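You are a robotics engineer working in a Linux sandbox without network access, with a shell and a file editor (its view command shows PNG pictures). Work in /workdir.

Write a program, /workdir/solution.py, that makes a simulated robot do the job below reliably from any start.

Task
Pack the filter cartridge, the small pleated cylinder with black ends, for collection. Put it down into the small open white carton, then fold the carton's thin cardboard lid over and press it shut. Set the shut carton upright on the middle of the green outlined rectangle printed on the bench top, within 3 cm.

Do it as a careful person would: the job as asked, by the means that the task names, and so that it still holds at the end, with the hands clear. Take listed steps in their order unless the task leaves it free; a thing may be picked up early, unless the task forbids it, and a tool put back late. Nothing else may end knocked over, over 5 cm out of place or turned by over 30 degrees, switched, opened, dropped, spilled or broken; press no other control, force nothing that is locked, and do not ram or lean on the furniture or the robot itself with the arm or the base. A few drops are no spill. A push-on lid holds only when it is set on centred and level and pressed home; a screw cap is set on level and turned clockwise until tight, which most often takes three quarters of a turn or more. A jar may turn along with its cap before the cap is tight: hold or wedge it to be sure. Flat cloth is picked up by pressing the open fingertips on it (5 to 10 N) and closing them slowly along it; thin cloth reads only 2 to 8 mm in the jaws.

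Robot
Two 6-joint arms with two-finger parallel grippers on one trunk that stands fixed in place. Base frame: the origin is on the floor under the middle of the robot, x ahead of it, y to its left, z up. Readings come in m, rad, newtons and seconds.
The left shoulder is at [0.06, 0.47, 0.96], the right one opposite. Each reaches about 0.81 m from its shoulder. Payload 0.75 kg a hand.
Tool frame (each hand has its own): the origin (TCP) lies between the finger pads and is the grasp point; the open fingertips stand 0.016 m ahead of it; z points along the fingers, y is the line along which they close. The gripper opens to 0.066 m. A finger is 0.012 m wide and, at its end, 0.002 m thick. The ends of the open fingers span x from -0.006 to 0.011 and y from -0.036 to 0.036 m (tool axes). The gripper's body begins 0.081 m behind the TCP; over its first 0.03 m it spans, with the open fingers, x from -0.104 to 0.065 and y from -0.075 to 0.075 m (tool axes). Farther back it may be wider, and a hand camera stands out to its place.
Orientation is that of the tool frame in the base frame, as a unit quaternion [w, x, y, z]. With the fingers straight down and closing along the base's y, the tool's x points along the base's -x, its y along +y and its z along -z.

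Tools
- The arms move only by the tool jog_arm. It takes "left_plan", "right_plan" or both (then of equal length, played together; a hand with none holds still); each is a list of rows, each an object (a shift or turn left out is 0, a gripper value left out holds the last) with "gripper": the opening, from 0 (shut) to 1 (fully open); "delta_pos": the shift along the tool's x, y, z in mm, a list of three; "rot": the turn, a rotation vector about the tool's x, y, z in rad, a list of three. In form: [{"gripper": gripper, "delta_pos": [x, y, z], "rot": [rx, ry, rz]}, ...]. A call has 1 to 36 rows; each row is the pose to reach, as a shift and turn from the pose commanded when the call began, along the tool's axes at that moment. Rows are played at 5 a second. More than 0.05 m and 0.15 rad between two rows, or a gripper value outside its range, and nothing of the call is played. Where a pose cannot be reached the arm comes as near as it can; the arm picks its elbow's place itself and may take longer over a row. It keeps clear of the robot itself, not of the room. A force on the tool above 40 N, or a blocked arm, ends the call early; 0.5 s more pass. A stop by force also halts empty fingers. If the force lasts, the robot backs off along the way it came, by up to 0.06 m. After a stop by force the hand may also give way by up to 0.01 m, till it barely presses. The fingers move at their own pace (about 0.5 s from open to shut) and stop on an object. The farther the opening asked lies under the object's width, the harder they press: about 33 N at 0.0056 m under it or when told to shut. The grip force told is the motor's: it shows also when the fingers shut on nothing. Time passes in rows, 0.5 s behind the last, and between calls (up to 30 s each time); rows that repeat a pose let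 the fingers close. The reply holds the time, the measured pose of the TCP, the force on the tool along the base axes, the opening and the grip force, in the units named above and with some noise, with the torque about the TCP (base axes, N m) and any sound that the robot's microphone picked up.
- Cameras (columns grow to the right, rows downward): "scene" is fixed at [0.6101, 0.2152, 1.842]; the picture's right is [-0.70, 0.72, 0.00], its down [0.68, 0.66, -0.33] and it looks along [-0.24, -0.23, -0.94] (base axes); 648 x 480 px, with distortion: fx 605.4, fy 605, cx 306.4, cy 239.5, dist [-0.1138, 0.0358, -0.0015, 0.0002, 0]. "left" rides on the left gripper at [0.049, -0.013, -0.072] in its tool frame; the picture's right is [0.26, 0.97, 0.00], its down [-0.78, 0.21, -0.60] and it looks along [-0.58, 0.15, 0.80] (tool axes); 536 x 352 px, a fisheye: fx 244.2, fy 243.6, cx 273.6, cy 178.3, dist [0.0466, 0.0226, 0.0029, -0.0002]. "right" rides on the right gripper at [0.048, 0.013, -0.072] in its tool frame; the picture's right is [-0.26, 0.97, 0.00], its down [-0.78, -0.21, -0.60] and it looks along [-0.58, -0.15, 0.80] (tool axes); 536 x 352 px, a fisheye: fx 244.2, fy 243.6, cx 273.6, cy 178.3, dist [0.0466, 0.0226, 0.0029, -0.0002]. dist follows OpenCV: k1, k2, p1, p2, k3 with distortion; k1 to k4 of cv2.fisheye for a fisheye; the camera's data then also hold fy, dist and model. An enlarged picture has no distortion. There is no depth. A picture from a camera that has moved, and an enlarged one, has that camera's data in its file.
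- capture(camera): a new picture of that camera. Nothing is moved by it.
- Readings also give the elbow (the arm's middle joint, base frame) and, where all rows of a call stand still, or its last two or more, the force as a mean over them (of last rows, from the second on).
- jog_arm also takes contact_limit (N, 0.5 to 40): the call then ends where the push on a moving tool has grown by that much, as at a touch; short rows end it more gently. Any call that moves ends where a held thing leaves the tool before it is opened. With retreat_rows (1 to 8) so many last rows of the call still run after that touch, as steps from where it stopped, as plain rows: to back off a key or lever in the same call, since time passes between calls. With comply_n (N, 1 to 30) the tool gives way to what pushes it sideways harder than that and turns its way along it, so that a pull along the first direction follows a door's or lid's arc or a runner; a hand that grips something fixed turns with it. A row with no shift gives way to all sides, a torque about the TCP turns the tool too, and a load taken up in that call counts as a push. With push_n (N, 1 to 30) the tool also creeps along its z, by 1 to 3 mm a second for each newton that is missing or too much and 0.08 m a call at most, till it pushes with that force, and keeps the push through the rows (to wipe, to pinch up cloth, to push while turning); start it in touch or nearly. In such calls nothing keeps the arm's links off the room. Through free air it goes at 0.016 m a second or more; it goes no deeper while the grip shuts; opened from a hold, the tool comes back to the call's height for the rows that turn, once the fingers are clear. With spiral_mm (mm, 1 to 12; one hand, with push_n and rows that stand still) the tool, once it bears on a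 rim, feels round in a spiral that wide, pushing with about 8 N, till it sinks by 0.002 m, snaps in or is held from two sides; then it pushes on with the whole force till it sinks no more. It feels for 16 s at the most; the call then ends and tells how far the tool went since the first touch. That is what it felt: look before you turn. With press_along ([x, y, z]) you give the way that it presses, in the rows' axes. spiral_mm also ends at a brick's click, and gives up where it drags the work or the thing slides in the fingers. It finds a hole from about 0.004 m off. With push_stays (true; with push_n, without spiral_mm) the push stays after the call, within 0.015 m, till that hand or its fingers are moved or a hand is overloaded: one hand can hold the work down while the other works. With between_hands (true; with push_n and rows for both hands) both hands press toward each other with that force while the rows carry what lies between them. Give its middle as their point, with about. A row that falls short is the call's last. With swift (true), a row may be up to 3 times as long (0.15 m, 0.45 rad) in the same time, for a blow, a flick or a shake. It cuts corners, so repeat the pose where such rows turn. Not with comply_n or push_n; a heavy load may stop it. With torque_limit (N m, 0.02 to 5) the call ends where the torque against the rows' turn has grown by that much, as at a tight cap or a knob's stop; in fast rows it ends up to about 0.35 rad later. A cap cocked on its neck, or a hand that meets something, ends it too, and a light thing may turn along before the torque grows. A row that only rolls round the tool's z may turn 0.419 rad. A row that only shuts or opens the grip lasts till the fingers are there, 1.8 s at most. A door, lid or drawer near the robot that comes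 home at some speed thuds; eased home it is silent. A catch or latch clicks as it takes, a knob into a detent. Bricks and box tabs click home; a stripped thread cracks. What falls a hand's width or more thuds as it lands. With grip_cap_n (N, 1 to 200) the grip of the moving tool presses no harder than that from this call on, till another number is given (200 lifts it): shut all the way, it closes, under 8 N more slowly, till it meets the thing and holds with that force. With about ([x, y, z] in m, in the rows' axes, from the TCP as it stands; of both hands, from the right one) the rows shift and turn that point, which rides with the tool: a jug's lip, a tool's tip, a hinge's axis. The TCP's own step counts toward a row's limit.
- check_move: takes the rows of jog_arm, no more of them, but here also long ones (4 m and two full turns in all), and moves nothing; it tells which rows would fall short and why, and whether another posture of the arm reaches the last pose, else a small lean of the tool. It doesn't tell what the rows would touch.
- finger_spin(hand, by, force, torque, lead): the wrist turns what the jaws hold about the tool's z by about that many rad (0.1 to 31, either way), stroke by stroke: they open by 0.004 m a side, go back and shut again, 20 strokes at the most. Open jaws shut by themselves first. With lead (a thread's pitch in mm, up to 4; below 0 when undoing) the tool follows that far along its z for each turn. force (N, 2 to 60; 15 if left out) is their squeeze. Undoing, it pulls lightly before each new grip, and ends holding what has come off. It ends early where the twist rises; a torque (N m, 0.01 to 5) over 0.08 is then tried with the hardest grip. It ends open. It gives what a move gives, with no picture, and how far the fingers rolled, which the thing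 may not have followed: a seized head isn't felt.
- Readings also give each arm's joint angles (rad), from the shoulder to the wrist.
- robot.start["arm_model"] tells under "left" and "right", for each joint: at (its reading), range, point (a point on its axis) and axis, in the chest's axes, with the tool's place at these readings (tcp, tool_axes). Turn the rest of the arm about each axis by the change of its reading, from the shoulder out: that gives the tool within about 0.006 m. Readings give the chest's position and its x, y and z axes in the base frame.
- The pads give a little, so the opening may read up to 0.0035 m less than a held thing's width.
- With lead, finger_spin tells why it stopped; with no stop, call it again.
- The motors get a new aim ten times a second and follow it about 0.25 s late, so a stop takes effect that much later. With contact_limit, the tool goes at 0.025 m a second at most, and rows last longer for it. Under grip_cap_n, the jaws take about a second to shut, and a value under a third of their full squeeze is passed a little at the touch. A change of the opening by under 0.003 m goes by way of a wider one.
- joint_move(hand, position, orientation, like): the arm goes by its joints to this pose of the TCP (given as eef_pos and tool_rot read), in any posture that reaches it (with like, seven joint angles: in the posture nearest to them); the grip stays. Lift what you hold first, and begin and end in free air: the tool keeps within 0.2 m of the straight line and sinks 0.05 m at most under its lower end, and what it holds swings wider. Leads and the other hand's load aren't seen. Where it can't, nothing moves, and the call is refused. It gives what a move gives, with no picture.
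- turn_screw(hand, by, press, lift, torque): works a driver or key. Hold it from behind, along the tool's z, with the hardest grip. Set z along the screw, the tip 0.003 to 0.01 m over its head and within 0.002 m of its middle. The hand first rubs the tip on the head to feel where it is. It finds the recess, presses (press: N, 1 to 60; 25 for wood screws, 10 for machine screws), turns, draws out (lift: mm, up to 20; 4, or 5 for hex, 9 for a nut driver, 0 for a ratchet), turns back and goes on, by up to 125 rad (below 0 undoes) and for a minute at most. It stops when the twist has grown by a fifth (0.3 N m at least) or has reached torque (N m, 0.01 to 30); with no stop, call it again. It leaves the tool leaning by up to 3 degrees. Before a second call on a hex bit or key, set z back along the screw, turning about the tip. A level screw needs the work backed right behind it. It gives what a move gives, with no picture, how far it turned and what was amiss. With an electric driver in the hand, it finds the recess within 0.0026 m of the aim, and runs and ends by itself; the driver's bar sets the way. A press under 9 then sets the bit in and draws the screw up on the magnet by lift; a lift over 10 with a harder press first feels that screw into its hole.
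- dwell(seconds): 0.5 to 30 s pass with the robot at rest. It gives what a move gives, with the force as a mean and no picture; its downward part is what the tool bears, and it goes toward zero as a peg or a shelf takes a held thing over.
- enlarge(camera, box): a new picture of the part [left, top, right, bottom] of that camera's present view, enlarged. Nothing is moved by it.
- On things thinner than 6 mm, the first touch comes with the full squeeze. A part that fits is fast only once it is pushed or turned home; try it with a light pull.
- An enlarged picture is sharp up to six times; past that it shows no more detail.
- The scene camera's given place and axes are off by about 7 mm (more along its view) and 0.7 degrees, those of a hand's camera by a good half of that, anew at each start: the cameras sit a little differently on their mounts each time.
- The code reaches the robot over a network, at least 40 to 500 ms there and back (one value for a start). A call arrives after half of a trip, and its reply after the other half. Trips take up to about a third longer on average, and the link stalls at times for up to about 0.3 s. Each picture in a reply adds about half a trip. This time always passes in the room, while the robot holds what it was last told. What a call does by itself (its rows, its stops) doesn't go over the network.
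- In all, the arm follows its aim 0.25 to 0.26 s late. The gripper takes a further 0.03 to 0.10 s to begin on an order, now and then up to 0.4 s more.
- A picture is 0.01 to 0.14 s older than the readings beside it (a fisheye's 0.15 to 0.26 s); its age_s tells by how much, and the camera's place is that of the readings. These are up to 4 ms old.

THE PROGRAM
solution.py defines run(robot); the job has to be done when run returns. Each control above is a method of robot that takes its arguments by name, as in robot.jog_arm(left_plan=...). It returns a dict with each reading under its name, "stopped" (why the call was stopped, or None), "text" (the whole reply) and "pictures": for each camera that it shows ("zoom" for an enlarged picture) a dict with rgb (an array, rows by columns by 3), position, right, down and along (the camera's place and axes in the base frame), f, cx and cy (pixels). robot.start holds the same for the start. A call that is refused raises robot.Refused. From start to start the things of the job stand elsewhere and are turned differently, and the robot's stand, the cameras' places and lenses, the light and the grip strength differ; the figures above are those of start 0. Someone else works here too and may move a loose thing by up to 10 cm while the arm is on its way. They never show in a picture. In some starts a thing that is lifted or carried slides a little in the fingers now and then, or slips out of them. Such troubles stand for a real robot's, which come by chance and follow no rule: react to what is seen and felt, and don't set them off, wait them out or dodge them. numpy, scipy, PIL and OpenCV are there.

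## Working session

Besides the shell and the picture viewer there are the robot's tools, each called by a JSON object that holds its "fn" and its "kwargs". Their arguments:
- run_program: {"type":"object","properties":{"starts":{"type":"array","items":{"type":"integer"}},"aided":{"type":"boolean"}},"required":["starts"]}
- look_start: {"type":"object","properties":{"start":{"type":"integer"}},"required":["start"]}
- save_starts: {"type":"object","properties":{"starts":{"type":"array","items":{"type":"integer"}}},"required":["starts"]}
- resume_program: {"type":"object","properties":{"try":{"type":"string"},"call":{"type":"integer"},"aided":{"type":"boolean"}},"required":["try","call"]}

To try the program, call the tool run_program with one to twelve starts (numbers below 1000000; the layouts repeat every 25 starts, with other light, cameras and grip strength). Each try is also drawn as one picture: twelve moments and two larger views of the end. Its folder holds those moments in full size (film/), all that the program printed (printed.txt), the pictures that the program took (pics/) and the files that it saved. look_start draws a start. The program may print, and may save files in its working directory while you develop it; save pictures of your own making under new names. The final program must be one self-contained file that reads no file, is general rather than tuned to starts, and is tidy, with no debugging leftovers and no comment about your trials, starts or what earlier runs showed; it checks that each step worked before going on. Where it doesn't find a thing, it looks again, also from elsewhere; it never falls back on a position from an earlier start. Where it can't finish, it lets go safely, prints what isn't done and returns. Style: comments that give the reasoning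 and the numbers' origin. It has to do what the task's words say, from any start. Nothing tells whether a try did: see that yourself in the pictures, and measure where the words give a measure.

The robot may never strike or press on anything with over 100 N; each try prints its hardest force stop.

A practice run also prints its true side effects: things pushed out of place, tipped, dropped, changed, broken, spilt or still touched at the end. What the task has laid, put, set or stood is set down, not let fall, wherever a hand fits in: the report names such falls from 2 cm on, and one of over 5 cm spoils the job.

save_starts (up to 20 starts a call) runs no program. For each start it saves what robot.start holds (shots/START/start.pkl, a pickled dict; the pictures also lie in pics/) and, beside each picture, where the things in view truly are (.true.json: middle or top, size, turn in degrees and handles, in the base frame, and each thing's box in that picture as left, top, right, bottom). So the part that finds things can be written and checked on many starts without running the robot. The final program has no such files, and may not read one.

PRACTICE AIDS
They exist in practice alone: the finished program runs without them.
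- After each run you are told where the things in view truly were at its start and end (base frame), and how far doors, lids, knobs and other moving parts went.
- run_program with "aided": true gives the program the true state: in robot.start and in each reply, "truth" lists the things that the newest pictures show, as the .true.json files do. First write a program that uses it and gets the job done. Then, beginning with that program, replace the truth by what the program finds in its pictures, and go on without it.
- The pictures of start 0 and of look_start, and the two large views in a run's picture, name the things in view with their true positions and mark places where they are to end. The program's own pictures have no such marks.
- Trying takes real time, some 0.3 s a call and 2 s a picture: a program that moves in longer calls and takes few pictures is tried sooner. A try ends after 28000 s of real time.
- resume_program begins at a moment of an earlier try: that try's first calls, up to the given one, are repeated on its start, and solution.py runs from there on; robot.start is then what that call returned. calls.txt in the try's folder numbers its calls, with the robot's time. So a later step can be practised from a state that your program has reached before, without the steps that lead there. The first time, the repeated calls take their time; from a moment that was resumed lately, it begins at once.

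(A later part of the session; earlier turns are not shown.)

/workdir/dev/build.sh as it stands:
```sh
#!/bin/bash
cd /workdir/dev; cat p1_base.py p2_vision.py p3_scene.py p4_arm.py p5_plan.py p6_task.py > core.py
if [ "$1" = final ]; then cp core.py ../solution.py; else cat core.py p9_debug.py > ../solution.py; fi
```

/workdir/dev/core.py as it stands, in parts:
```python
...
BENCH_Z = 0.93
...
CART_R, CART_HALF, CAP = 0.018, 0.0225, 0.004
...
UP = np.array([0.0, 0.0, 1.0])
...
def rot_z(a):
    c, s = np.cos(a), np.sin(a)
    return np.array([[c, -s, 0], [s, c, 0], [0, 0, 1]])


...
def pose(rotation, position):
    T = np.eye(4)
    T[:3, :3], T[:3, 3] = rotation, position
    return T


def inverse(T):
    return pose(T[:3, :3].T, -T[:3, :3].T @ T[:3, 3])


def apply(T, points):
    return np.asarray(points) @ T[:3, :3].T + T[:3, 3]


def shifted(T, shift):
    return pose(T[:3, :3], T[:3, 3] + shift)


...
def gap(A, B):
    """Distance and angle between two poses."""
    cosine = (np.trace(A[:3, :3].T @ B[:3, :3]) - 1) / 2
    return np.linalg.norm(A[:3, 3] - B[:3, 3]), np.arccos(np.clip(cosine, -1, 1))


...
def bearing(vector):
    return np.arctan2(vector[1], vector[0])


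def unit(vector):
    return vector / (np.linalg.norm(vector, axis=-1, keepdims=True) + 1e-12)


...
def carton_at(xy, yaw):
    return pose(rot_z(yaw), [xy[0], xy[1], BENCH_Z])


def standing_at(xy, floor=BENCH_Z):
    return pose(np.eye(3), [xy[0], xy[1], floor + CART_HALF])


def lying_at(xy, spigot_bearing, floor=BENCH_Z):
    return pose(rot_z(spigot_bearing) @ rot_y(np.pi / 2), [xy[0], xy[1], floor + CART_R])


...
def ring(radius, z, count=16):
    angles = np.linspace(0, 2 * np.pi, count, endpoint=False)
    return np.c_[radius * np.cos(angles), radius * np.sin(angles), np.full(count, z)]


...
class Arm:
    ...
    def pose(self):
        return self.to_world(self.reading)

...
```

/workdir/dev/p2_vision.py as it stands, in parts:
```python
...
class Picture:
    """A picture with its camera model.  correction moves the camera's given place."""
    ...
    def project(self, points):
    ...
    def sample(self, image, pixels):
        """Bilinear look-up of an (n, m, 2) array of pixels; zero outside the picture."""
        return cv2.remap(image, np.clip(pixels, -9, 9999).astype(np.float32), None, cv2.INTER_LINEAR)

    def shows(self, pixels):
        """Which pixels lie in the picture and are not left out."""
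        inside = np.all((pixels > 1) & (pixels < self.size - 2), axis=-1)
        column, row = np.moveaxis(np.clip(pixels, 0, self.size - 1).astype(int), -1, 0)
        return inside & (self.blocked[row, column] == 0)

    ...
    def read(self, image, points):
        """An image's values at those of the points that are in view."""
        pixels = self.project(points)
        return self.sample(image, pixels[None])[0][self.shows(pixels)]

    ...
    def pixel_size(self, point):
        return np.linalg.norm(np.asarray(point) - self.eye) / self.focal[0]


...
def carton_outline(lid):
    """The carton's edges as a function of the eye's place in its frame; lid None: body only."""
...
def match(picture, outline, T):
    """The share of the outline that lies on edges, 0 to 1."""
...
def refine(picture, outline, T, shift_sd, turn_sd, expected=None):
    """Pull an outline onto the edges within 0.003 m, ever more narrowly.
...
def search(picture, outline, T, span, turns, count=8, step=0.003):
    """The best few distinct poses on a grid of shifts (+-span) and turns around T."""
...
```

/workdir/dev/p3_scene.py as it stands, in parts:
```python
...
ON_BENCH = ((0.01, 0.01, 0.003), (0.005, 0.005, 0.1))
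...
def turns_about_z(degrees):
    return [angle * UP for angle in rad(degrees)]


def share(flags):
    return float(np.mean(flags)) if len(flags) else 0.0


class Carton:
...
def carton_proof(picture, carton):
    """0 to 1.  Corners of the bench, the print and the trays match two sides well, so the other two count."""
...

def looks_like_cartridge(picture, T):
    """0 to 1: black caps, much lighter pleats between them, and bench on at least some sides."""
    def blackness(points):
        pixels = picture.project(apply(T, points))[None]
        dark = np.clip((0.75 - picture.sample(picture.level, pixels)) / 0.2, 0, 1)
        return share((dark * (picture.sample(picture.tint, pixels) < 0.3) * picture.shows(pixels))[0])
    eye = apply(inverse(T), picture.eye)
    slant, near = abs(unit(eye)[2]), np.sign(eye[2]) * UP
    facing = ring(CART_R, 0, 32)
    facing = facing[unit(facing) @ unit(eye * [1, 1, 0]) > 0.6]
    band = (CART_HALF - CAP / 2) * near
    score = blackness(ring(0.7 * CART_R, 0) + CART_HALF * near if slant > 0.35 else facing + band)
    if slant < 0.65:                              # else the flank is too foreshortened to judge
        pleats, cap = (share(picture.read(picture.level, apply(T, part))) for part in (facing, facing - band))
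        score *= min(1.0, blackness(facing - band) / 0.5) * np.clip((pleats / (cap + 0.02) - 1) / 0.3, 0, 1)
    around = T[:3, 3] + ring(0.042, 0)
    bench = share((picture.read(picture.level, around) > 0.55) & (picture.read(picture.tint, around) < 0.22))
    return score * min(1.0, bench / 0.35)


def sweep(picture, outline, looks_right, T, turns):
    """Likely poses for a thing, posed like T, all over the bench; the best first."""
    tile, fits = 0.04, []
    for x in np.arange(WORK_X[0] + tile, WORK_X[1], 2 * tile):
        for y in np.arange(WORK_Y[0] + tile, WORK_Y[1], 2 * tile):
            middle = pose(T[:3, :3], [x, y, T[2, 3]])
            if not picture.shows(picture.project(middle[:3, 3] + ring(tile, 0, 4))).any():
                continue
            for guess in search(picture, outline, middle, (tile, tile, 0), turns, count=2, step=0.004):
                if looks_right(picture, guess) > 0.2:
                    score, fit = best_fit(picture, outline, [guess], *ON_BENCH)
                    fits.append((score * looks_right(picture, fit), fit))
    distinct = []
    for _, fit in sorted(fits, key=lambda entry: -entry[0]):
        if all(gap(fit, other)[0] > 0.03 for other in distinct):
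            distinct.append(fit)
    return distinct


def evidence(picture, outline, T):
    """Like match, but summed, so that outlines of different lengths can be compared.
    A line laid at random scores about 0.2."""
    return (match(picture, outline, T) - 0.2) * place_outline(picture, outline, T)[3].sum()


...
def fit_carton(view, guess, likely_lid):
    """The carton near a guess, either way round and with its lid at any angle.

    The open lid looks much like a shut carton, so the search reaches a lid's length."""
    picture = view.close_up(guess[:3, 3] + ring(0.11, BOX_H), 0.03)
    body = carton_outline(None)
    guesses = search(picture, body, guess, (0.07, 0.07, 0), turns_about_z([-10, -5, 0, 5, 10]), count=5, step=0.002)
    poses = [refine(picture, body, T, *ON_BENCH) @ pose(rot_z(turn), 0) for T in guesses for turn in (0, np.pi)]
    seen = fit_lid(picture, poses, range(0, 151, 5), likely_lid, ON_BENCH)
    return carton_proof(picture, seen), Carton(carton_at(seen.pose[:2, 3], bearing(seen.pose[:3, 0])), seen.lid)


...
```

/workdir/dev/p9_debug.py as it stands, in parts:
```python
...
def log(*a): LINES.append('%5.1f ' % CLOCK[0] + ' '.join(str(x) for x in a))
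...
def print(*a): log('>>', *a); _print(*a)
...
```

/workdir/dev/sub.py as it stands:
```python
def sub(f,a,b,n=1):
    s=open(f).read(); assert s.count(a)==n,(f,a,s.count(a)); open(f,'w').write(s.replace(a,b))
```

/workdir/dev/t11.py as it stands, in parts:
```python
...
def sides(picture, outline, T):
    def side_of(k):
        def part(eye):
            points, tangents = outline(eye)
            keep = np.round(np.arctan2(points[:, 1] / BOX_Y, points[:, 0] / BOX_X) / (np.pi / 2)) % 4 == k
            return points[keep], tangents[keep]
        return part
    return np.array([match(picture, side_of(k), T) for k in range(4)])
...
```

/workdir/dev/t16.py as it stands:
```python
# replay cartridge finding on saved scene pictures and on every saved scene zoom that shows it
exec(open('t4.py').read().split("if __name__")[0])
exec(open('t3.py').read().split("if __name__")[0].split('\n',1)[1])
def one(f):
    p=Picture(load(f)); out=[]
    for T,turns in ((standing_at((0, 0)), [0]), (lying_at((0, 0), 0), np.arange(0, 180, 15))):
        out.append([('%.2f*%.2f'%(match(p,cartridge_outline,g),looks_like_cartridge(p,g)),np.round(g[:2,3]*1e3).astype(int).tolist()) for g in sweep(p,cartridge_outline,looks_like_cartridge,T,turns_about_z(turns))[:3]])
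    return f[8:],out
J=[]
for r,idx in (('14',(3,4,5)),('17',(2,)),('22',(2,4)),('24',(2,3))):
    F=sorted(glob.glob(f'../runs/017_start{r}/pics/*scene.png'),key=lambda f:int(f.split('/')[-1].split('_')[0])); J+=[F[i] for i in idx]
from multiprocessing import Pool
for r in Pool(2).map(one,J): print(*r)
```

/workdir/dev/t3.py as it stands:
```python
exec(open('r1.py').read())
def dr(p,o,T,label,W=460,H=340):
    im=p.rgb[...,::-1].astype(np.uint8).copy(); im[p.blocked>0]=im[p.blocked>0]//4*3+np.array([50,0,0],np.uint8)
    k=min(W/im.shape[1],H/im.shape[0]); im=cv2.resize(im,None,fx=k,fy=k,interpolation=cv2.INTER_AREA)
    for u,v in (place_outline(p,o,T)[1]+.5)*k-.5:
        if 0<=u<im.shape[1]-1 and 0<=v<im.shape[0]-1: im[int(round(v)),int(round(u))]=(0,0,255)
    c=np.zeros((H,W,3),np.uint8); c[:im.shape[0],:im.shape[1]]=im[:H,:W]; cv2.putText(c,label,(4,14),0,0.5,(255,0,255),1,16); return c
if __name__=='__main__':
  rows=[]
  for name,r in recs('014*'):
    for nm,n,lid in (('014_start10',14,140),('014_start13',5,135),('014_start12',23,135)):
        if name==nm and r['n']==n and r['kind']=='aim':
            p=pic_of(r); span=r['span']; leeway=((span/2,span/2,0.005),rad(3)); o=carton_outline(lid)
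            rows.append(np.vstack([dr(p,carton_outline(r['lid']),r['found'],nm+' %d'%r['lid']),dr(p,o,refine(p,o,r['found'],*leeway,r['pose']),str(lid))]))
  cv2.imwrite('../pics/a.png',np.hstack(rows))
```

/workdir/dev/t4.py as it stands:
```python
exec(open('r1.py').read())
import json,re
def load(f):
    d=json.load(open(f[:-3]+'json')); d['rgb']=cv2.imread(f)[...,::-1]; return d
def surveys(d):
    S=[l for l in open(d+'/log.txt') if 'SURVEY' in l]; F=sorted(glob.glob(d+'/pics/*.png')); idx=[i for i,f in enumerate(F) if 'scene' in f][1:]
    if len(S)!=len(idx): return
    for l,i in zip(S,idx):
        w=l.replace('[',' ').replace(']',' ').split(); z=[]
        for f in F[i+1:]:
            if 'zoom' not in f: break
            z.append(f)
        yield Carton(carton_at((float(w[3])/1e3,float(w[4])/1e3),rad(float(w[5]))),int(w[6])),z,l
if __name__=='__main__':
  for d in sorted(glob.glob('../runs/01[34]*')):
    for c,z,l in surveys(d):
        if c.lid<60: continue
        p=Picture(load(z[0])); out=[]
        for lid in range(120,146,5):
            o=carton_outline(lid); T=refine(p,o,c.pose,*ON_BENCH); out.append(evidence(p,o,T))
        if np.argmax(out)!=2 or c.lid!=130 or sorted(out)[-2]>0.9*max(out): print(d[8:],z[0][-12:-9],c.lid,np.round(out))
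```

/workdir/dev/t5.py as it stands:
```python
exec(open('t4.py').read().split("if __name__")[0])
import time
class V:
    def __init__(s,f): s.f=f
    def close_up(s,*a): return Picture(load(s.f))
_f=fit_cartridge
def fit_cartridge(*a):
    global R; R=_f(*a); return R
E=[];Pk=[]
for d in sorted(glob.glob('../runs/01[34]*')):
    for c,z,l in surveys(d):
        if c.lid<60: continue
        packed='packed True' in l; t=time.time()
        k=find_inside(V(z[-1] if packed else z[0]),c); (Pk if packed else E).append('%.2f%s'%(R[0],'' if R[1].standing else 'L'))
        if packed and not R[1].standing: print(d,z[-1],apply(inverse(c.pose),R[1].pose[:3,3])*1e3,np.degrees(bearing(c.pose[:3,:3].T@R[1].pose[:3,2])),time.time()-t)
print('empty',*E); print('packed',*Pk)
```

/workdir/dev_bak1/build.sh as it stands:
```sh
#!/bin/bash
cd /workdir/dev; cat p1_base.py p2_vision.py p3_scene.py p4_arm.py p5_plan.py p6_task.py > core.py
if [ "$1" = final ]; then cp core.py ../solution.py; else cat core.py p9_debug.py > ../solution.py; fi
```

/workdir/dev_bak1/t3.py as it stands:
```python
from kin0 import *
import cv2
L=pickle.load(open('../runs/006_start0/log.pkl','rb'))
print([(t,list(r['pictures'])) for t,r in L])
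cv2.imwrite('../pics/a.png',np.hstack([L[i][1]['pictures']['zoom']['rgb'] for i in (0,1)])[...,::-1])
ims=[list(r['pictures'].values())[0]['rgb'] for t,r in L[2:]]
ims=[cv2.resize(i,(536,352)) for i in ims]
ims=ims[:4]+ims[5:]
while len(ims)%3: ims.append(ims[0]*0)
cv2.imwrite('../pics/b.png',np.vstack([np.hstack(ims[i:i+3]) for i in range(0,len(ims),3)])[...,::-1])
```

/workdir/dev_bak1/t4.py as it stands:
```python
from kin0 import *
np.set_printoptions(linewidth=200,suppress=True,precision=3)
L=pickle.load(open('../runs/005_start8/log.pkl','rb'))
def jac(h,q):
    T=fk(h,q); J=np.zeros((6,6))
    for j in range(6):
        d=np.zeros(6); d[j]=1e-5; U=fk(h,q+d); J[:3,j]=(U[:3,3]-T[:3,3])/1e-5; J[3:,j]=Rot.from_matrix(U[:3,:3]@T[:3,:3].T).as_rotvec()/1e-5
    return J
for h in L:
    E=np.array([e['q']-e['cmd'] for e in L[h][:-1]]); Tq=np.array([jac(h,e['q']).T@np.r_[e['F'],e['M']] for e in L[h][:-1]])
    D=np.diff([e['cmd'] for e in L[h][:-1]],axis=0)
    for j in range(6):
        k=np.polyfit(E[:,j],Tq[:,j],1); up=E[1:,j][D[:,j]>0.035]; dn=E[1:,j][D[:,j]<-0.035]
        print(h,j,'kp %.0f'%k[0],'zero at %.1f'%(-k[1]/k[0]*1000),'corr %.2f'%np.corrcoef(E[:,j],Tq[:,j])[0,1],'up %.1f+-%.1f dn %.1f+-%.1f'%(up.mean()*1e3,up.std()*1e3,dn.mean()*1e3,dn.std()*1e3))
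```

```bash
cd /workdir/dev; export OMP_NUM_THREADS=1 OPENBLAS_NUM_THREADS=1; ./build.sh; cat r1.py | head -20; ls ../runs/017_start24/pics/*scene.png; grep SURVEY ../runs/017_start24/log.txt | cut -c1-150; python - <<'E'
import cv2,numpy as np
ims=[cv2.imread('../runs/017_start24/pics/%s_scene.png'%n) for n in ('034','048')]
cv2.imwrite('../pics/a.png',np.hstack(ims))
E
```

```text
import sys,glob,pickle
exec(open('core.py').read())
np.set_printoptions(linewidth=200,suppress=True,precision=1)
def pic_of(r):
    p=Picture.__new__(Picture); p.rgb=cv2.imdecode(r['png'],1).astype(np.float32); p.blocked=cv2.imdecode(r['blocked'],0)
    p.focal,p.centre,p.axes,p.eye=r['focal'],r['centre'],r['axes'],r['eye']; p.model=None; p.size=np.array(p.rgb.shape[1::-1]); p.edges=edge_map(p.rgb); p.edges[p.blocked>0]=0
    return p
def recs(pat):
    for d in sorted(glob.glob('../runs/'+pat)):
        try: R=pickle.load(open(d+'/rec.pkl','rb'))
        except FileNotFoundError: continue
        for r in R: yield d.split('/')[-1],r
../runs/017_start24/pics/000_scene.png
../runs/017_start24/pics/003_scene.png
../runs/017_start24/pics/034_scene.png
../runs/017_start24/pics/048_scene.png
../runs/017_start24/pics/084_scene.png
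../runs/017_start24/pics/118_scene.png
../runs/017_start24/pics/149_scene.png
../runs/017_start24/pics/194_scene.png
../runs/017_start24/pics/232_scene.png
../runs/017_start24/pics/307_scene.png
  4.2 SURVEY carton [353.8 -21.4] -176 130 cart [348.6 189.3] True packed False shut False mark [ 419.5 -122.8] 
 51.3 SURVEY carton [355.2 -21.2] -176 130 cart [410.5 203.3] False packed False shut False mark [ 419.5 -122.8] 
 64.0 SURVEY carton [353.8 -21.4] -176 130 cart [555.1 206.5] False packed False shut False mark [ 419.5 -122.8] 
116.6 SURVEY carton [403.5   1.3] 105 130 cart [555.  207.5] False packed False shut False mark [ 419.5 -122.8] 
158.4 SURVEY carton [403.1  60.2] 104 130 cart [555.  207.6] False packed False shut False mark [ 419.5 -122.8] 
223.7 SURVEY carton [421.9  79.8] 89 130 cart [411.7 203.9] False packed False shut False mark [ 419.5 -122.8] 
255.3 SURVEY carton [421.8  79.8] 89 130 cart [403.1 252.4] True packed False shut False mark [ 419.5 -122.8] 
327.5 SURVEY carton [420.7  79. ] 88 130 cart [423.1  76.6] True packed True shut False mark [ 419.5 -122.8] 
405.8 SURVEY carton [ 419.5 -123.5] 76 0 cart [ 419.5 -123.5] True packed True shut True mark [ 419.5 -122.8] 
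```

View /workdir/pics/a.png

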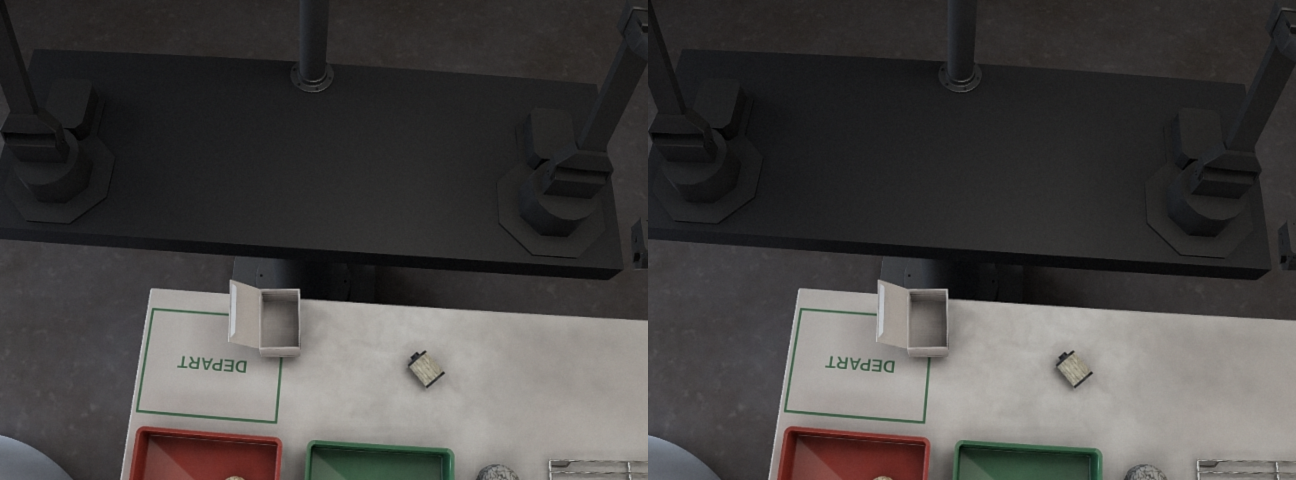

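```bash
cd /workdir/dev; export OMP_NUM_THREADS=1 OPENBLAS_NUM_THREADS=1; cat > t17.py <<'E'
exec(open('t4.py').read().split("if __name__")[0])
exec(open('t3.py').read().split("if __name__")[0].split('\n',1)[1])
p=Picture(load('../runs/017_start24/pics/034_scene.png'))
G=search(p,cartridge_outline,lying_at((0.41,0.203),0),(0.02,0.02,0),turns_about_z(np.arange(0,360,15)),count=6,step=0.004)
for g in G:
    f=refine(p,cartridge_outline,g,*ON_BENCH)
    print(g[:2,3]*1e3,np.degrees(bearing(g[:3,2])),'%.2f %.2f'%(match(p,cartridge_outline,g),looks_like_cartridge(p,g)),f[:3,3]*1e3,np.degrees(bearing(f[:3,2])),'%.2f %.2f'%(match(p,cartridge_outline,f),looks_like_cartridge(p,f)))
for c in ((0.4,0.16),(0.4,0.24)):
  G=search(p,cartridge_outline,lying_at(c,0),(0.04,0.04,0),turns_about_z(np.arange(0,180,15)),count=5,step=0.004)
  for g in G:
    f=refine(p,cartridge_outline,g,*ON_BENCH)
    print(c,g[:2,3]*1e3,np.degrees(bearing(g[:3,2])),'%.2f %.2f'%(match(p,cartridge_outline,g),looks_like_cartridge(p,g)),f[:3,3]*1e3,np.degrees(bearing(f[:3,2])),'%.2f %.2f'%(match(p,cartridge_outline,f),looks_like_cartridge(p,f)))
px=p.project(np.array([0.41,0.203,0.948])).astype(int)
crop=p.rgb[px[1]-30:px[1]+30,px[0]-30:px[0]+30,::-1].astype(np.uint8)
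lv=np.clip(p.level[px[1]-30:px[1]+30,px[0]-30:px[0]+30]*200,0,255).astype(np.uint8)
tn=np.clip(p.tint[px[1]-30:px[1]+30,px[0]-30:px[0]+30]*600,0,255).astype(np.uint8)
ed=np.clip(np.linalg.norm(p.edges[px[1]-30:px[1]+30,px[0]-30:px[0]+30],axis=2)*255,0,255).astype(np.uint8)
cv2.imwrite('../pics/a.png',cv2.resize(np.hstack([crop]+[cv2.cvtColor(x,8) for x in (lv,tn,ed)]),None,fx=5,fy=5,interpolation=0))
E
python t17.py; ls ../runs/017_start24/pics | sed -n 33,62p | tr '\n' ' '
```

```text
[410. 203.] -135.0 0.54 1.00 [410.2 202.8 947.8] -136.90081571505212 0.55 1.00
[418. 195.] -135.0 0.38 0.88 [416.8 195.9 947.9] -136.2921979146024 0.40 0.93
[418. 203.] 135.0 0.34 0.00 [413.6 198.9 948. ] 134.99259938176513 0.41 0.00
[410. 195.] 59.99999999999999 0.31 0.08 [411.1 196.6 948. ] 60.935480469216216 0.35 0.65
[406. 211.] -59.99999999999999 0.29 0.00 [405.8 210.3 948.1] -57.58884096912146 0.29 0.00
[422. 211.] -59.99999999999999 0.23 0.00 [420.6 209.5 947.9] -58.80371824593708 0.26 0.00
(0.4, 0.16) [412. 200.] 135.0 0.39 0.00 [413.2 199.1 947.9] 134.93292205063045 0.40 0.00
(0.4, 0.16) [420. 196.] 135.0 0.27 0.00 [416.5 195.8 948.2] 134.43096968187578 0.36 0.00
(0.4, 0.16) [412. 192.] 45.0 0.27 0.11 [416.3 195.1 948. ] 44.85152020633391 0.35 0.83
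(0.4, 0.16) [404. 200.] 45.0 0.28 0.00 [409.9 202.8 947.9] 43.11049371984711 0.47 1.00
(0.4, 0.16) [404. 192.] 135.0 0.20 0.00 [406.4 192.7 947.9] 135.48903670670865 0.25 0.00
(0.4, 0.24) [412. 204.] 45.0 0.43 0.11 [410.3 203.  947.9] 42.767582236920425 0.48 1.00
(0.4, 0.24) [404. 208.] 135.0 0.31 0.00 [404.2 208.4 948.2] 134.16697241715127 0.32 0.00
(0.4, 0.24) [420. 200.] 135.0 0.28 0.00 [414.5 198.  948.1] 135.75468906020126 0.40 0.00
(0.4, 0.24) [420. 208.] 119.99999999999999 0.27 0.00 [413.9 202.9 947.9] 122.91202162221188 0.38 0.00
(0.4, 0.24) [404. 200.] 59.99999999999999 0.25 0.00 [406.2 200.7 948.2] 59.97956023599647 0.32 0.42
037_zoom.json 037_zoom.png 038_zoom.json 038_zoom.png 039_zoom.json 039_zoom.png 040_zoom.json 040_zoom.png 042_zoom.json 042_zoom.png 043_zoom.json 043_zoom.png 048_scene.json 048_scene.png 049_zoom.json 049_zoom.png 051_zoom.json 051_zoom.png 052_zoom.json 052_zoom.png 053_zoom.json 053_zoom.png 054_zoom.json 054_zoom.png 056_zoom.json 056_zoom.png 057_zoom.json 057_zoom.png 062_left.json 062_left.png 
```

View /workdir/pics/a.png

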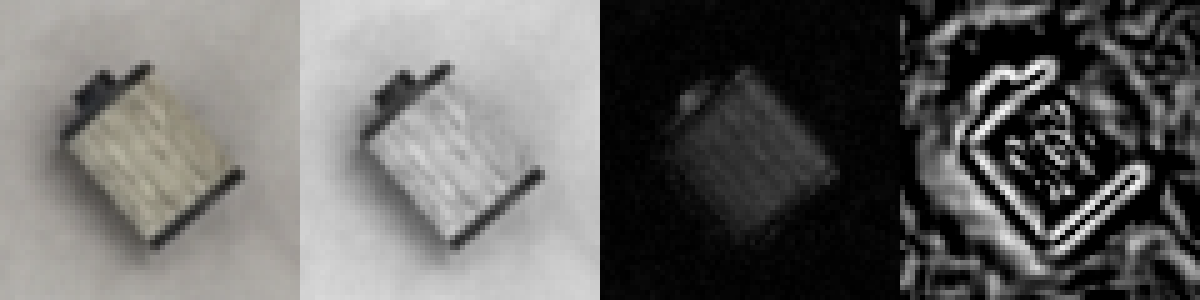

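```bash
cd /workdir/dev; export OMP_NUM_THREADS=1 OPENBLAS_NUM_THREADS=1; python - <<'E'
from sub import sub
s=open('p3_scene.py').read()
a=s.index('def looks_like_cartridge'); b=s.index('def sweep')
new='''def looks_like_cartridge(picture, T):
    """0 to 1: black caps, much lighter pleats between them, and bench on most sides."""
    def darkest(points):
        """Levels at these points or, as a cap is thin, up to 0.002 m off along the axis."""
        pixels = picture.project(apply(T, points + np.outer([-0.002, 0, 0.002], UP)[:, None]))
        colourless = picture.shows(pixels) & (picture.sample(picture.tint, pixels) < 0.3)
        return np.where(colourless, picture.sample(picture.level, pixels), 1).min(axis=0)

    def blackness(points):
        return share(np.clip((0.7 - darkest(points)) / 0.2, 0, 1))

    eye = apply(inverse(T), picture.eye)
    slant, near = abs(unit(eye)[2]), np.sign(eye[2]) * UP
    facing = ring(CART_R, 0, 32)
    facing = facing[unit(facing) @ unit(eye * [1, 1, 0]) > 0.6]
    band = (CART_HALF - CAP / 2) * near
    score = blackness(ring(0.7 * CART_R, 0) + CART_HALF * near if slant > 0.35 else facing + band)
    if slant < 0.65:                              # else the flank is too foreshortened to judge
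        contrast = share(picture.read(picture.level, apply(T, facing))) / (share(darkest(facing - band)) + 0.02)
        score *= min(1.0, blackness(facing - band) / 0.5) * np.clip((contrast - 1.1) / 0.3, 0, 1)
    around = T[:3, 3] + ring(0.042, 0)
    bench = share((picture.read(picture.level, around) > 0.55) & (picture.read(picture.tint, around) < 0.22))
    return score * np.clip((bench - 0.2) / 0.3, 0, 1)


'''
open('p3_scene.py','w').write(s[:a]+new+s[b:])
E
./build.sh; time python t16.py; ls ../shots | tr '\n' ' '; ls ../shots/3 ../shots/3/pics
```

```text
017_start14/pics/046_scene.png [[('0.23*0.51', [362, 11]), ('0.25*0.38', [241, -175]), ('0.23*0.38', [241, -207])], [('0.54*1.00', [395, 196]), ('0.37*0.76', [572, 136]), ('0.45*0.40', [371, -51])]]
017_start14/pics/079_scene.png [[('0.23*0.51', [362, 11]), ('0.25*0.44', [547, -79]), ('0.26*0.38', [241, -175])], [('0.54*1.00', [395, 196]), ('0.37*0.81', [572, 136]), ('0.44*0.38', [238, -224])]]
017_start14/pics/131_scene.png [[('0.26*0.38', [241, -175]), ('0.23*0.38', [241, -131]), ('0.23*0.38', [242, 35])], [('0.54*1.00', [395, 196]), ('0.48*0.76', [403, -48]), ('0.37*0.77', [572, 136])]]
017_start17/pics/032_scene.png [[('0.38*0.88', [497, 11]), ('0.28*0.81', [403, 124]), ('0.20*0.79', [244, -124])], [('0.58*1.00', [351, 241]), ('0.37*0.67', [526, 224]), ('0.28*0.38', [235, -124])]]
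017_start22/pics/029_scene.png [[('0.35*0.68', [384, -81]), ('0.26*0.64', [361, -57]), ('0.20*0.82', [412, -253])], [('0.46*1.00', [443, 209]), ('0.33*0.54', [329, -206]), ('0.32*0.48', [623, 228])]]
017_start22/pics/140_scene.png [[('0.36*0.68', [384, -81]), ('0.21*0.86', [389, -253]), ('0.26*0.65', [361, -57])], [('0.58*1.00', [410, 264]), ('0.32*0.59', [626, 227]), ('0.35*0.36', [330, -198])]]
017_start24/pics/034_scene.png [[('0.20*1.00', [301, -122]), ('0.19*0.79', [481, -243]), ('0.19*0.79', [409, -242])], [('0.48*1.00', [410, 203]), ('0.26*0.10', [333, -211])]]
017_start24/pics/048_scene.png [[('0.20*1.00', [301, -123]), ('0.20*0.79', [384, -242]), ('0.36*0.30', [569, 51])], [('0.48*1.00', [410, 203]), ('0.26*0.07', [333, -211])]]
0 1 10 11 12 13 14 15 16 17 18 19 2 20 21 22 23 24 25 26 27 28 29 3 30 31 32 33 34 35 36 37 38 39 4 5 6 7 8 9 ../shots/3:
pics
start.pkl

../shots/3/pics:
000_left.json
000_left.png
000_left.true.json
000_right.json
000_right.png
000_right.true.json
000_scene.json
000_scene.png
000_scene.true.json
real	0m11.757s
user	0m22.786s
sys	0m0.123s
```

```bash
cd /workdir/dev; export OMP_NUM_THREADS=1 OPENBLAS_NUM_THREADS=1; cat > t18.py <<'E'
# standing cartridge: sweep rank in first survey's scene picture + fit on the saved zoom
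exec(open('t4.py').read().split("if __name__")[0])
def one(d):
    S=[l for l in open(d+'/log.txt') if 'SURVEY' in l]
    if not S: return
    w=S[0].replace('[',' ').replace(']',' ').split(); xy=np.array([float(w[8]),float(w[9])])/1e3
    F=sorted(glob.glob(d+'/pics/*.png')); i=[i for i,f in enumerate(F) if 'scene' in f][1]
    p=Picture(load(F[i])); G=sweep(p,cartridge_outline,looks_like_cartridge,standing_at((0,0)),[0*UP])
    rank=[k for k,g in enumerate(G) if np.linalg.norm(g[:2,3]-xy)<0.01]
    out=[d[8:],rank,['%.2f*%.2f'%(match(p,cartridge_outline,g),looks_like_cartridge(p,g)) for g in G[:2]]]
    for f in F[i+1:]:
        if 'zoom' not in f: break
        z=Picture(load(f)); px=z.project(np.array([*xy,0.95]))
        if np.abs(px/z.size-0.5).max()<0.1 and z.pixel_size(np.array([*xy,0.95]))*z.size[0]<0.2:
            s,c=fit_cartridge(z,xy+[0.004,-0.003],0.016,BENCH_Z,partial(looks_like_cartridge,z)); out.append('z%.2f %s %.1f'%(s,c.standing,1e3*np.linalg.norm(c.pose[:2,3]-xy)))
    return out
from multiprocessing import Pool
for r in Pool(2).map(one,sorted(glob.glob('../runs/01[3-6]*'))): print(*(r or []))
E
time python t18.py; python t5.py
```

```text
013_start2 [0] ['0.63*1.00', '0.24*0.62'] z0.63 True 0.1
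013_start4 [0] ['0.65*1.00', '0.21*0.79'] z0.62 True 0.0
013_start5 [0] ['0.65*1.00', '0.30*0.83'] z0.63 True 0.0
013_start6 [0] ['0.61*1.00', '0.32*0.77'] z0.66 True 0.0
013_start7 [0] ['0.60*1.00', '0.31*0.69'] z0.59 True 0.0
013_start8 [0] ['0.54*1.00', '0.21*0.79'] z0.61 True 0.1
014_start10 [0] ['0.66*1.00', '0.28*0.58'] z0.77 True 0.0
014_start11 [0] ['0.64*1.00', '0.31*0.90'] z0.70 True 0.0
014_start12 [0] ['0.62*1.00', '0.33*0.64'] z0.63 True 0.0
014_start13 [0] ['0.64*1.00', '0.15*0.95'] z0.70 True 0.0
014_start8 [0] ['0.54*1.00', '0.21*0.79'] z0.61 True 0.0
014_start9 [0] ['0.54*1.00', '0.40*0.54'] z0.65 True 0.0
015_start39 [0] ['0.65*1.00', '0.24*0.75'] z0.71 True 0.0
015_start40 [0] ['0.62*1.00', '0.21*0.79'] z0.74 True 0.0
015_start41 [0] ['0.64*1.00', '0.21*0.87'] z0.52 True 0.0
015_start42 [0] ['0.57*1.00', '0.23*0.95'] z0.53 True 0.1
015_start44 [0] ['0.61*1.00', '0.28*0.80'] z0.65 True 0.0
015_start45 [0] ['0.62*1.00', '0.22*0.89'] z0.52 True 0.1
015_start46 [0] ['0.62*1.00', '0.24*0.99'] z0.60 True 0.0
015_start47 [0] ['0.56*1.00', '0.30*0.75'] z0.57 True 0.0
015_start48 [] ['0.33*0.88', '0.20*1.00']
015_start49 [0] ['0.68*1.00', '0.23*0.79'] z0.51 True 0.0
016_start14 [0] ['0.57*1.00', '0.23*0.53'] z0.58 True 0.0
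016_start17 [0] ['0.63*1.00', '0.39*0.94'] z0.66 True 0.0
016_start22 [0] ['0.56*1.00', '0.36*0.68'] z0.67 True 0.0
016_start24 [0] ['0.68*1.00', '0.20*1.00'] z0.60 True 0.0
../runs/014_start13 ../runs/014_start13/pics/077_zoom.png [-7.3  7.7 22. ] -175.8720922996694 0.3018937110900879
empty 0.23L 0.37L 0.35L 0.35L 0.35L 0.30L 0.21L 0.35L 0.22L 0.26L 0.20L 0.23L 0.23L 0.31 0.33L 0.32L 0.26L 0.33L 0.28L 0.25L 0.18L 0.28L 0.19L 0.20L 0.26L 0.21L 0.28L 0.25L 0.21L
packed 0.60 0.64 0.62 0.50 0.54 0.59 0.58 0.58 0.58 0.59 0.57 0.58 0.58 0.59 0.57 0.57 0.60 0.59 0.59 0.59 0.62 0.62 0.67 0.60 0.65 0.52L 0.57 0.61
real	0m12.970s
user	0m23.699s
sys	0m0.380s
```

```bash
cd /workdir/dev; export OMP_NUM_THREADS=1 OPENBLAS_NUM_THREADS=1; grep -E 'SURVEY|fit_lid' ../runs/017_start14/log.txt | cut -c1-150 | head; cat > t19.py <<'E'
exec(open('t4.py').read().split("if __name__")[0])
exec(open('t3.py').read().split("if __name__")[0].split('\n',1)[1])
class V:
    def __init__(s,f): s.f=f
    def close_up(s,*a): return Picture(load(s.f))
p=Picture(load('../runs/017_start14/pics/003_scene.png'))
G=sweep(p,carton_outline(130),looks_like_carton,carton_at((0,0),0),turns_about_z(np.arange(0,360,9)))
G=sorted(G[:12],key=lambda T:-carton_proof(p,Carton(T,130)))[:3]
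for g in G: print(g[:3,3]*1e3,np.degrees(bearing(g[:3,0])),carton_proof(p,Carton(g,130)))
z=Picture(load('../runs/017_start14/pics/004_zoom.png'))
s,c=fit_carton(V('../runs/017_start14/pics/004_zoom.png'),G[0],130); print(s,c.pose[:3,3]*1e3,np.degrees(bearing(c.pose[:3,0])),c.lid)
T=refine(z,carton_outline(130),G[0],*ON_BENCH); print(T[:3,3]*1e3,np.degrees(bearing(T[:3,0])),carton_proof(z,Carton(T,130)),evidence(z,carton_outline(130),T),evidence(z,c.outline,c.pose))
cv2.imwrite('../pics/a.png',np.hstack([dr(z,c.outline,c.pose,'found',640,480),dr(z,carton_outline(130),T,'130',640,480)]))
E
python t19.py; python -c "
import json;print([ (t['name'],t.get('centre'),t.get('yaw')) for t in json.load(open('/workdir/shots/14/pics/000_scene.true.json')) if 'carton' in t['name']])"
```

```text
  3.9 fit_lid 0 140 0.46
  3.9 SURVEY carton [367.4 -23.2] 98 140 cart [325.1 215.7] True packed False shut False mark [ 368.3 -214.5] 
 30.8 fit_lid 4 130 0.54
 30.8 SURVEY carton [358.7 -24.1] 98 130 cart [366.2 159.9] True packed False shut False mark [ 368.3 -214.5] 
 60.5 fit_lid 9 130 0.54
 83.4 SURVEY carton [358.6 -24.1] 98 130 cart [548.4 -69.3] False packed False shut False mark [ 368.3 -214.5] 
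 86.2 fit_lid 26 140 0.46
116.7 SURVEY carton [367.4 -23.2] 98 140 cart [612.7  87.2] False packed False shut False mark [ 368.3 -214.6] 
145.8 fit_lid 39 130 0.59
222.3 fit_lid 90 130 0.59
[359.8 -26.3 928.5] 97.34345446194945 0.5447690449344065
[ 485.9 -281.5  928.1] -0.19674694915126317 0.25135814324787453
[ 337.2 -229.4  928.7] -178.4256499952285 0.18807354666424966
0.4566439877443488 [367.4 -23.2 930. ] 97.82969175966572 140
[358.8 -24.3 918.8] 98.16866069446867 0.5418680532145791 165.31131894887562 93.06745184992683Traceback (most recent call last):
  File "<string>", line 2, in <module>
    import json;print([ (t['name'],t.get('centre'),t.get('yaw')) for t in json.load(open('/workdir/shots/14/pics/000_scene.true.json')) if 'carton' in t['name']])
                                                                                                                                                       ~^^^^^^^^
TypeError: string indices must be integers, not 'str'
```

View /workdir/pics/a.png

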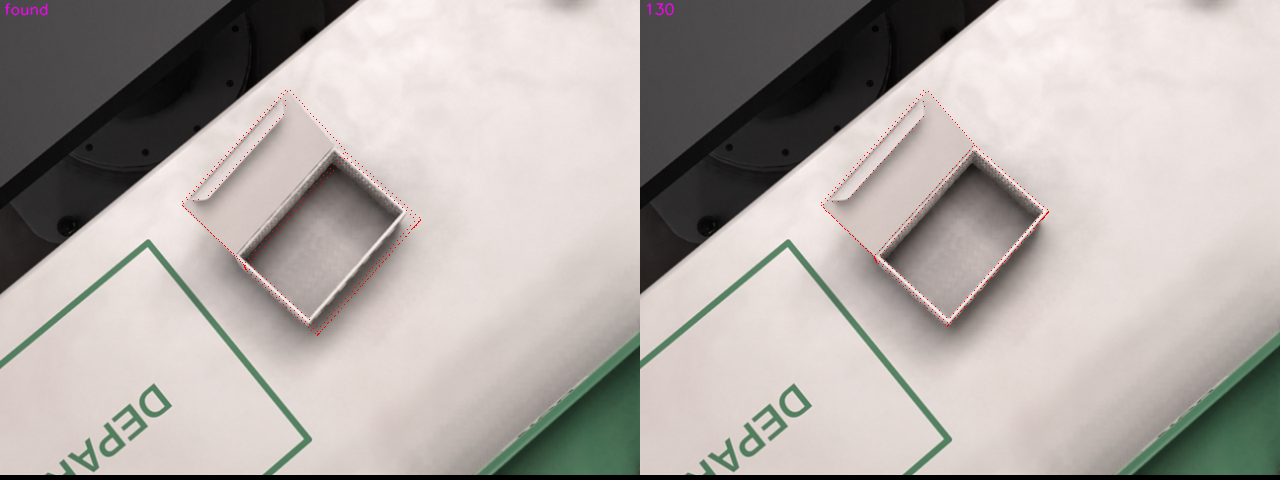

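```bash
cd /workdir/dev; export OMP_NUM_THREADS=1 OPENBLAS_NUM_THREADS=1; python - <<'E'
from sub import sub
sub('p3_scene.py','''    body = carton_outline(None)
    guesses = search(picture, body, guess, (0.07, 0.07, 0), turns_about_z([-10, -5, 0, 5, 10]), count=5, step=0.002)
    poses = [refine(picture, body, T, *ON_BENCH) @ pose(rot_z(turn), 0) for T in guesses for turn in (0, np.pi)]
''','''    turns, poses = turns_about_z([-10, -5, 0, 5, 10]), []
    for outline in (carton_outline(None), carton_outline(likely_lid)):
        for T in search(picture, outline, guess, (0.07, 0.07, 0), turns, count=4, step=0.002):
            T = refine(picture, outline, T, *ON_BENCH)
            poses += [T, T @ pose(rot_z(np.pi), 0)]
''')
E
./build.sh; python t19.py; cat > t20.py <<'E'
# refit the carton on every saved survey zoom; report differences from the logged result
exec(open('t4.py').read().split("if __name__")[0])
import time
class V:
    def __init__(s,f): s.f=f
    def close_up(s,*a): return Picture(load(s.f))
def one(d):
    out=[]
    for c,z,l in surveys(d):
        best=None
        for f in z[:3]:
            p=Picture(load(f)); px=p.project(c.pose[:3,3])
            if np.abs(px/p.size-0.5).max()>0.3 or p.pixel_size(c.pose[:3,3])*p.size[0]<0.22: continue
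            t=time.time(); s,k=fit_carton(V(f),shifted(c.pose,[0.006,-0.004,0]),c.lid); dd=gap(k.pose,c.pose)
            out.append('%d:%.2f'%(k.lid,s)+('' if dd[0]<0.001 and k.lid==c.lid else '[was %d d%.1f a%.0f]'%(c.lid,dd[0]*1e3,np.degrees(dd[1])))); break
    return [d[8:]]+out
from multiprocessing import Pool
for r in Pool(2).map(one,sorted(glob.glob('../runs/01[4-7]*'))): print(*r)
E
time python t20.py
```

```text
[359.8 -26.3 928.5] 97.34345446194945 0.5447690449344065
[ 485.9 -281.5  928.1] -0.19674694915126317 0.25135814324787453
[ 337.2 -229.4  928.7] -178.4256499952285 0.18807354666424966
0.5598347050283679 [358.5 -24.  930. ] 98.12569492887093 130
[358.8 -24.3 918.8] 98.16866069446867 0.5418680532145791 165.31131894887562 62.783515009779705
014_start10 130:0.74 130:0.60 130:0.62 130:0.60 130:0.61 0:0.66[was 0 d1.1 a180]
014_start11 130:0.61 130:0.53[was 130 d1.1 a0] 130:0.53[was 130 d2.6 a0] 130:0.53[was 130 d1.7 a0] 0:0.66
014_start12 130:0.55 140:0.62 130:0.56 130:0.57 0:0.69
014_start13 130:0.57 130:0.55 130:0.66 0:0.64
014_start8 130:0.56 130:0.53 0:0.68
014_start9 130:0.66 130:0.54 135:0.58 130:0.70 130:0.55 130:0.57 5:0.75 0:0.77
015_start39 130:0.68 130:0.62 130:0.63 0:0.70
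015_start40 130:0.59 130:0.64 130:0.64 0:0.74
015_start41 130:0.50 130:0.65 130:0.61 130:0.61 0:0.72
015_start42 130:0.54 130:0.50 130:0.51 0:0.68[was 0 d1.0 a0]
015_start44 130:0.65 130:0.68 130:0.59 130:0.59 0:0.75
015_start45 130:0.60 15:0.07 15:0.06 15:0.06 15:0.05 15:0.06 15:0.07 15:0.10[was 15 d3.7 a180] 15:0.05 15:0.04 15:0.06 15:0.05 15:0.06 15:0.04 15:0.05 15:0.04 15:0.05 15:0.06 15:0.05 15:0.07 15:0.04 15:0.05 15:0.06 15:0.06
015_start46 130:0.50 130:0.52 130:0.53 130:0.51 130:0.53 130:0.51 0:0.66
015_start47 130:0.49 130:0.53 130:0.55 0:0.66
015_start48 130:0.69 130:0.69 130:0.66 0:0.70
015_start49 130:0.71 130:0.66 130:0.64 0:0.72[was 0 d1.6 a0]
016_start14 130:0.55[was 140 d8.8 a0] 130:0.55 130:0.55 140:0.48 130:0.56 130:0.50 130:0.53 0:0.72
016_start17 130:0.62 130:0.62 130:0.62 130:0.62 130:0.62 130:0.61 130:0.60 0:0.71
016_start22 130:0.70 130:0.70 130:0.70 130:0.70 130:0.70 130:0.56 135:0.59 135:0.58 0:0.76
016_start24 130:0.66 130:0.66 130:0.65 130:0.65 130:0.65 130:0.59 130:0.60 130:0.56 0:0.65
017_start14
017_start17 130:0.62 130:0.62 130:0.62 130:0.62 130:0.60 130:0.59 0:0.70
017_start22
017_start24 130:0.66 130:0.66 130:0.66 130:0.60 130:0.60 130:0.65 130:0.67 130:0.67 0:0.67
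real	1m34.556s
user	2m49.200s
sys	0m3.218s
```

```bash
cd /workdir/dev; export OMP_NUM_THREADS=1 OPENBLAS_NUM_THREADS=1; cat > t21.py <<'E'
exec(open('t4.py').read().split("if __name__")[0])
exec(open('t3.py').read().split("if __name__")[0].split('\n',1)[1])
class V:
    def __init__(s,f): s.f=f
    def close_up(s,*a): return Picture(load(s.f))
rows=[]
for d,i in (('016_start14',3),('014_start12',1),('014_start11',2)):
    c,z,l=list(surveys('../runs/'+d))[i]; p=Picture(load(z[0])); col=[]
    for lid in (c.lid,130):
        s,k=fit_carton(V(z[0]),c.pose,lid); T=refine(p,k.outline,k.pose,*ON_BENCH); T=refine(p,k.outline,T,*ON_BENCH); print(d,lid,k.lid,s,T[:3,3]*1e3,evidence(p,k.outline,T))
        col.append(dr(p,k.outline,T,'%s %d'%(d,k.lid)))
    rows.append(np.vstack(col))
cv2.imwrite('../pics/a.png',np.hstack(rows))
E
python t21.py
```

```text
016_start14 140 130 0.5369823909886167 [358.5 -24.2 915.3] 169.5297137822037
016_start14 130 130 0.5502024377477331 [358.5 -24.2 915.3] 169.5428536052846
014_start12 140 140 0.6169238594697607 [454.5 260.8 932.6] 189.41053017643648
014_start12 130 145 0.615927454325752 [454.4 260.4 933.3] 200.9958593883136
014_start11 130 130 0.5268437105225228 [361.1  99.4 931.3] 122.12322169516351
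014_start11 130 130 0.5268437105225228 [361.1  99.4 931.3] 122.12322169516351
```

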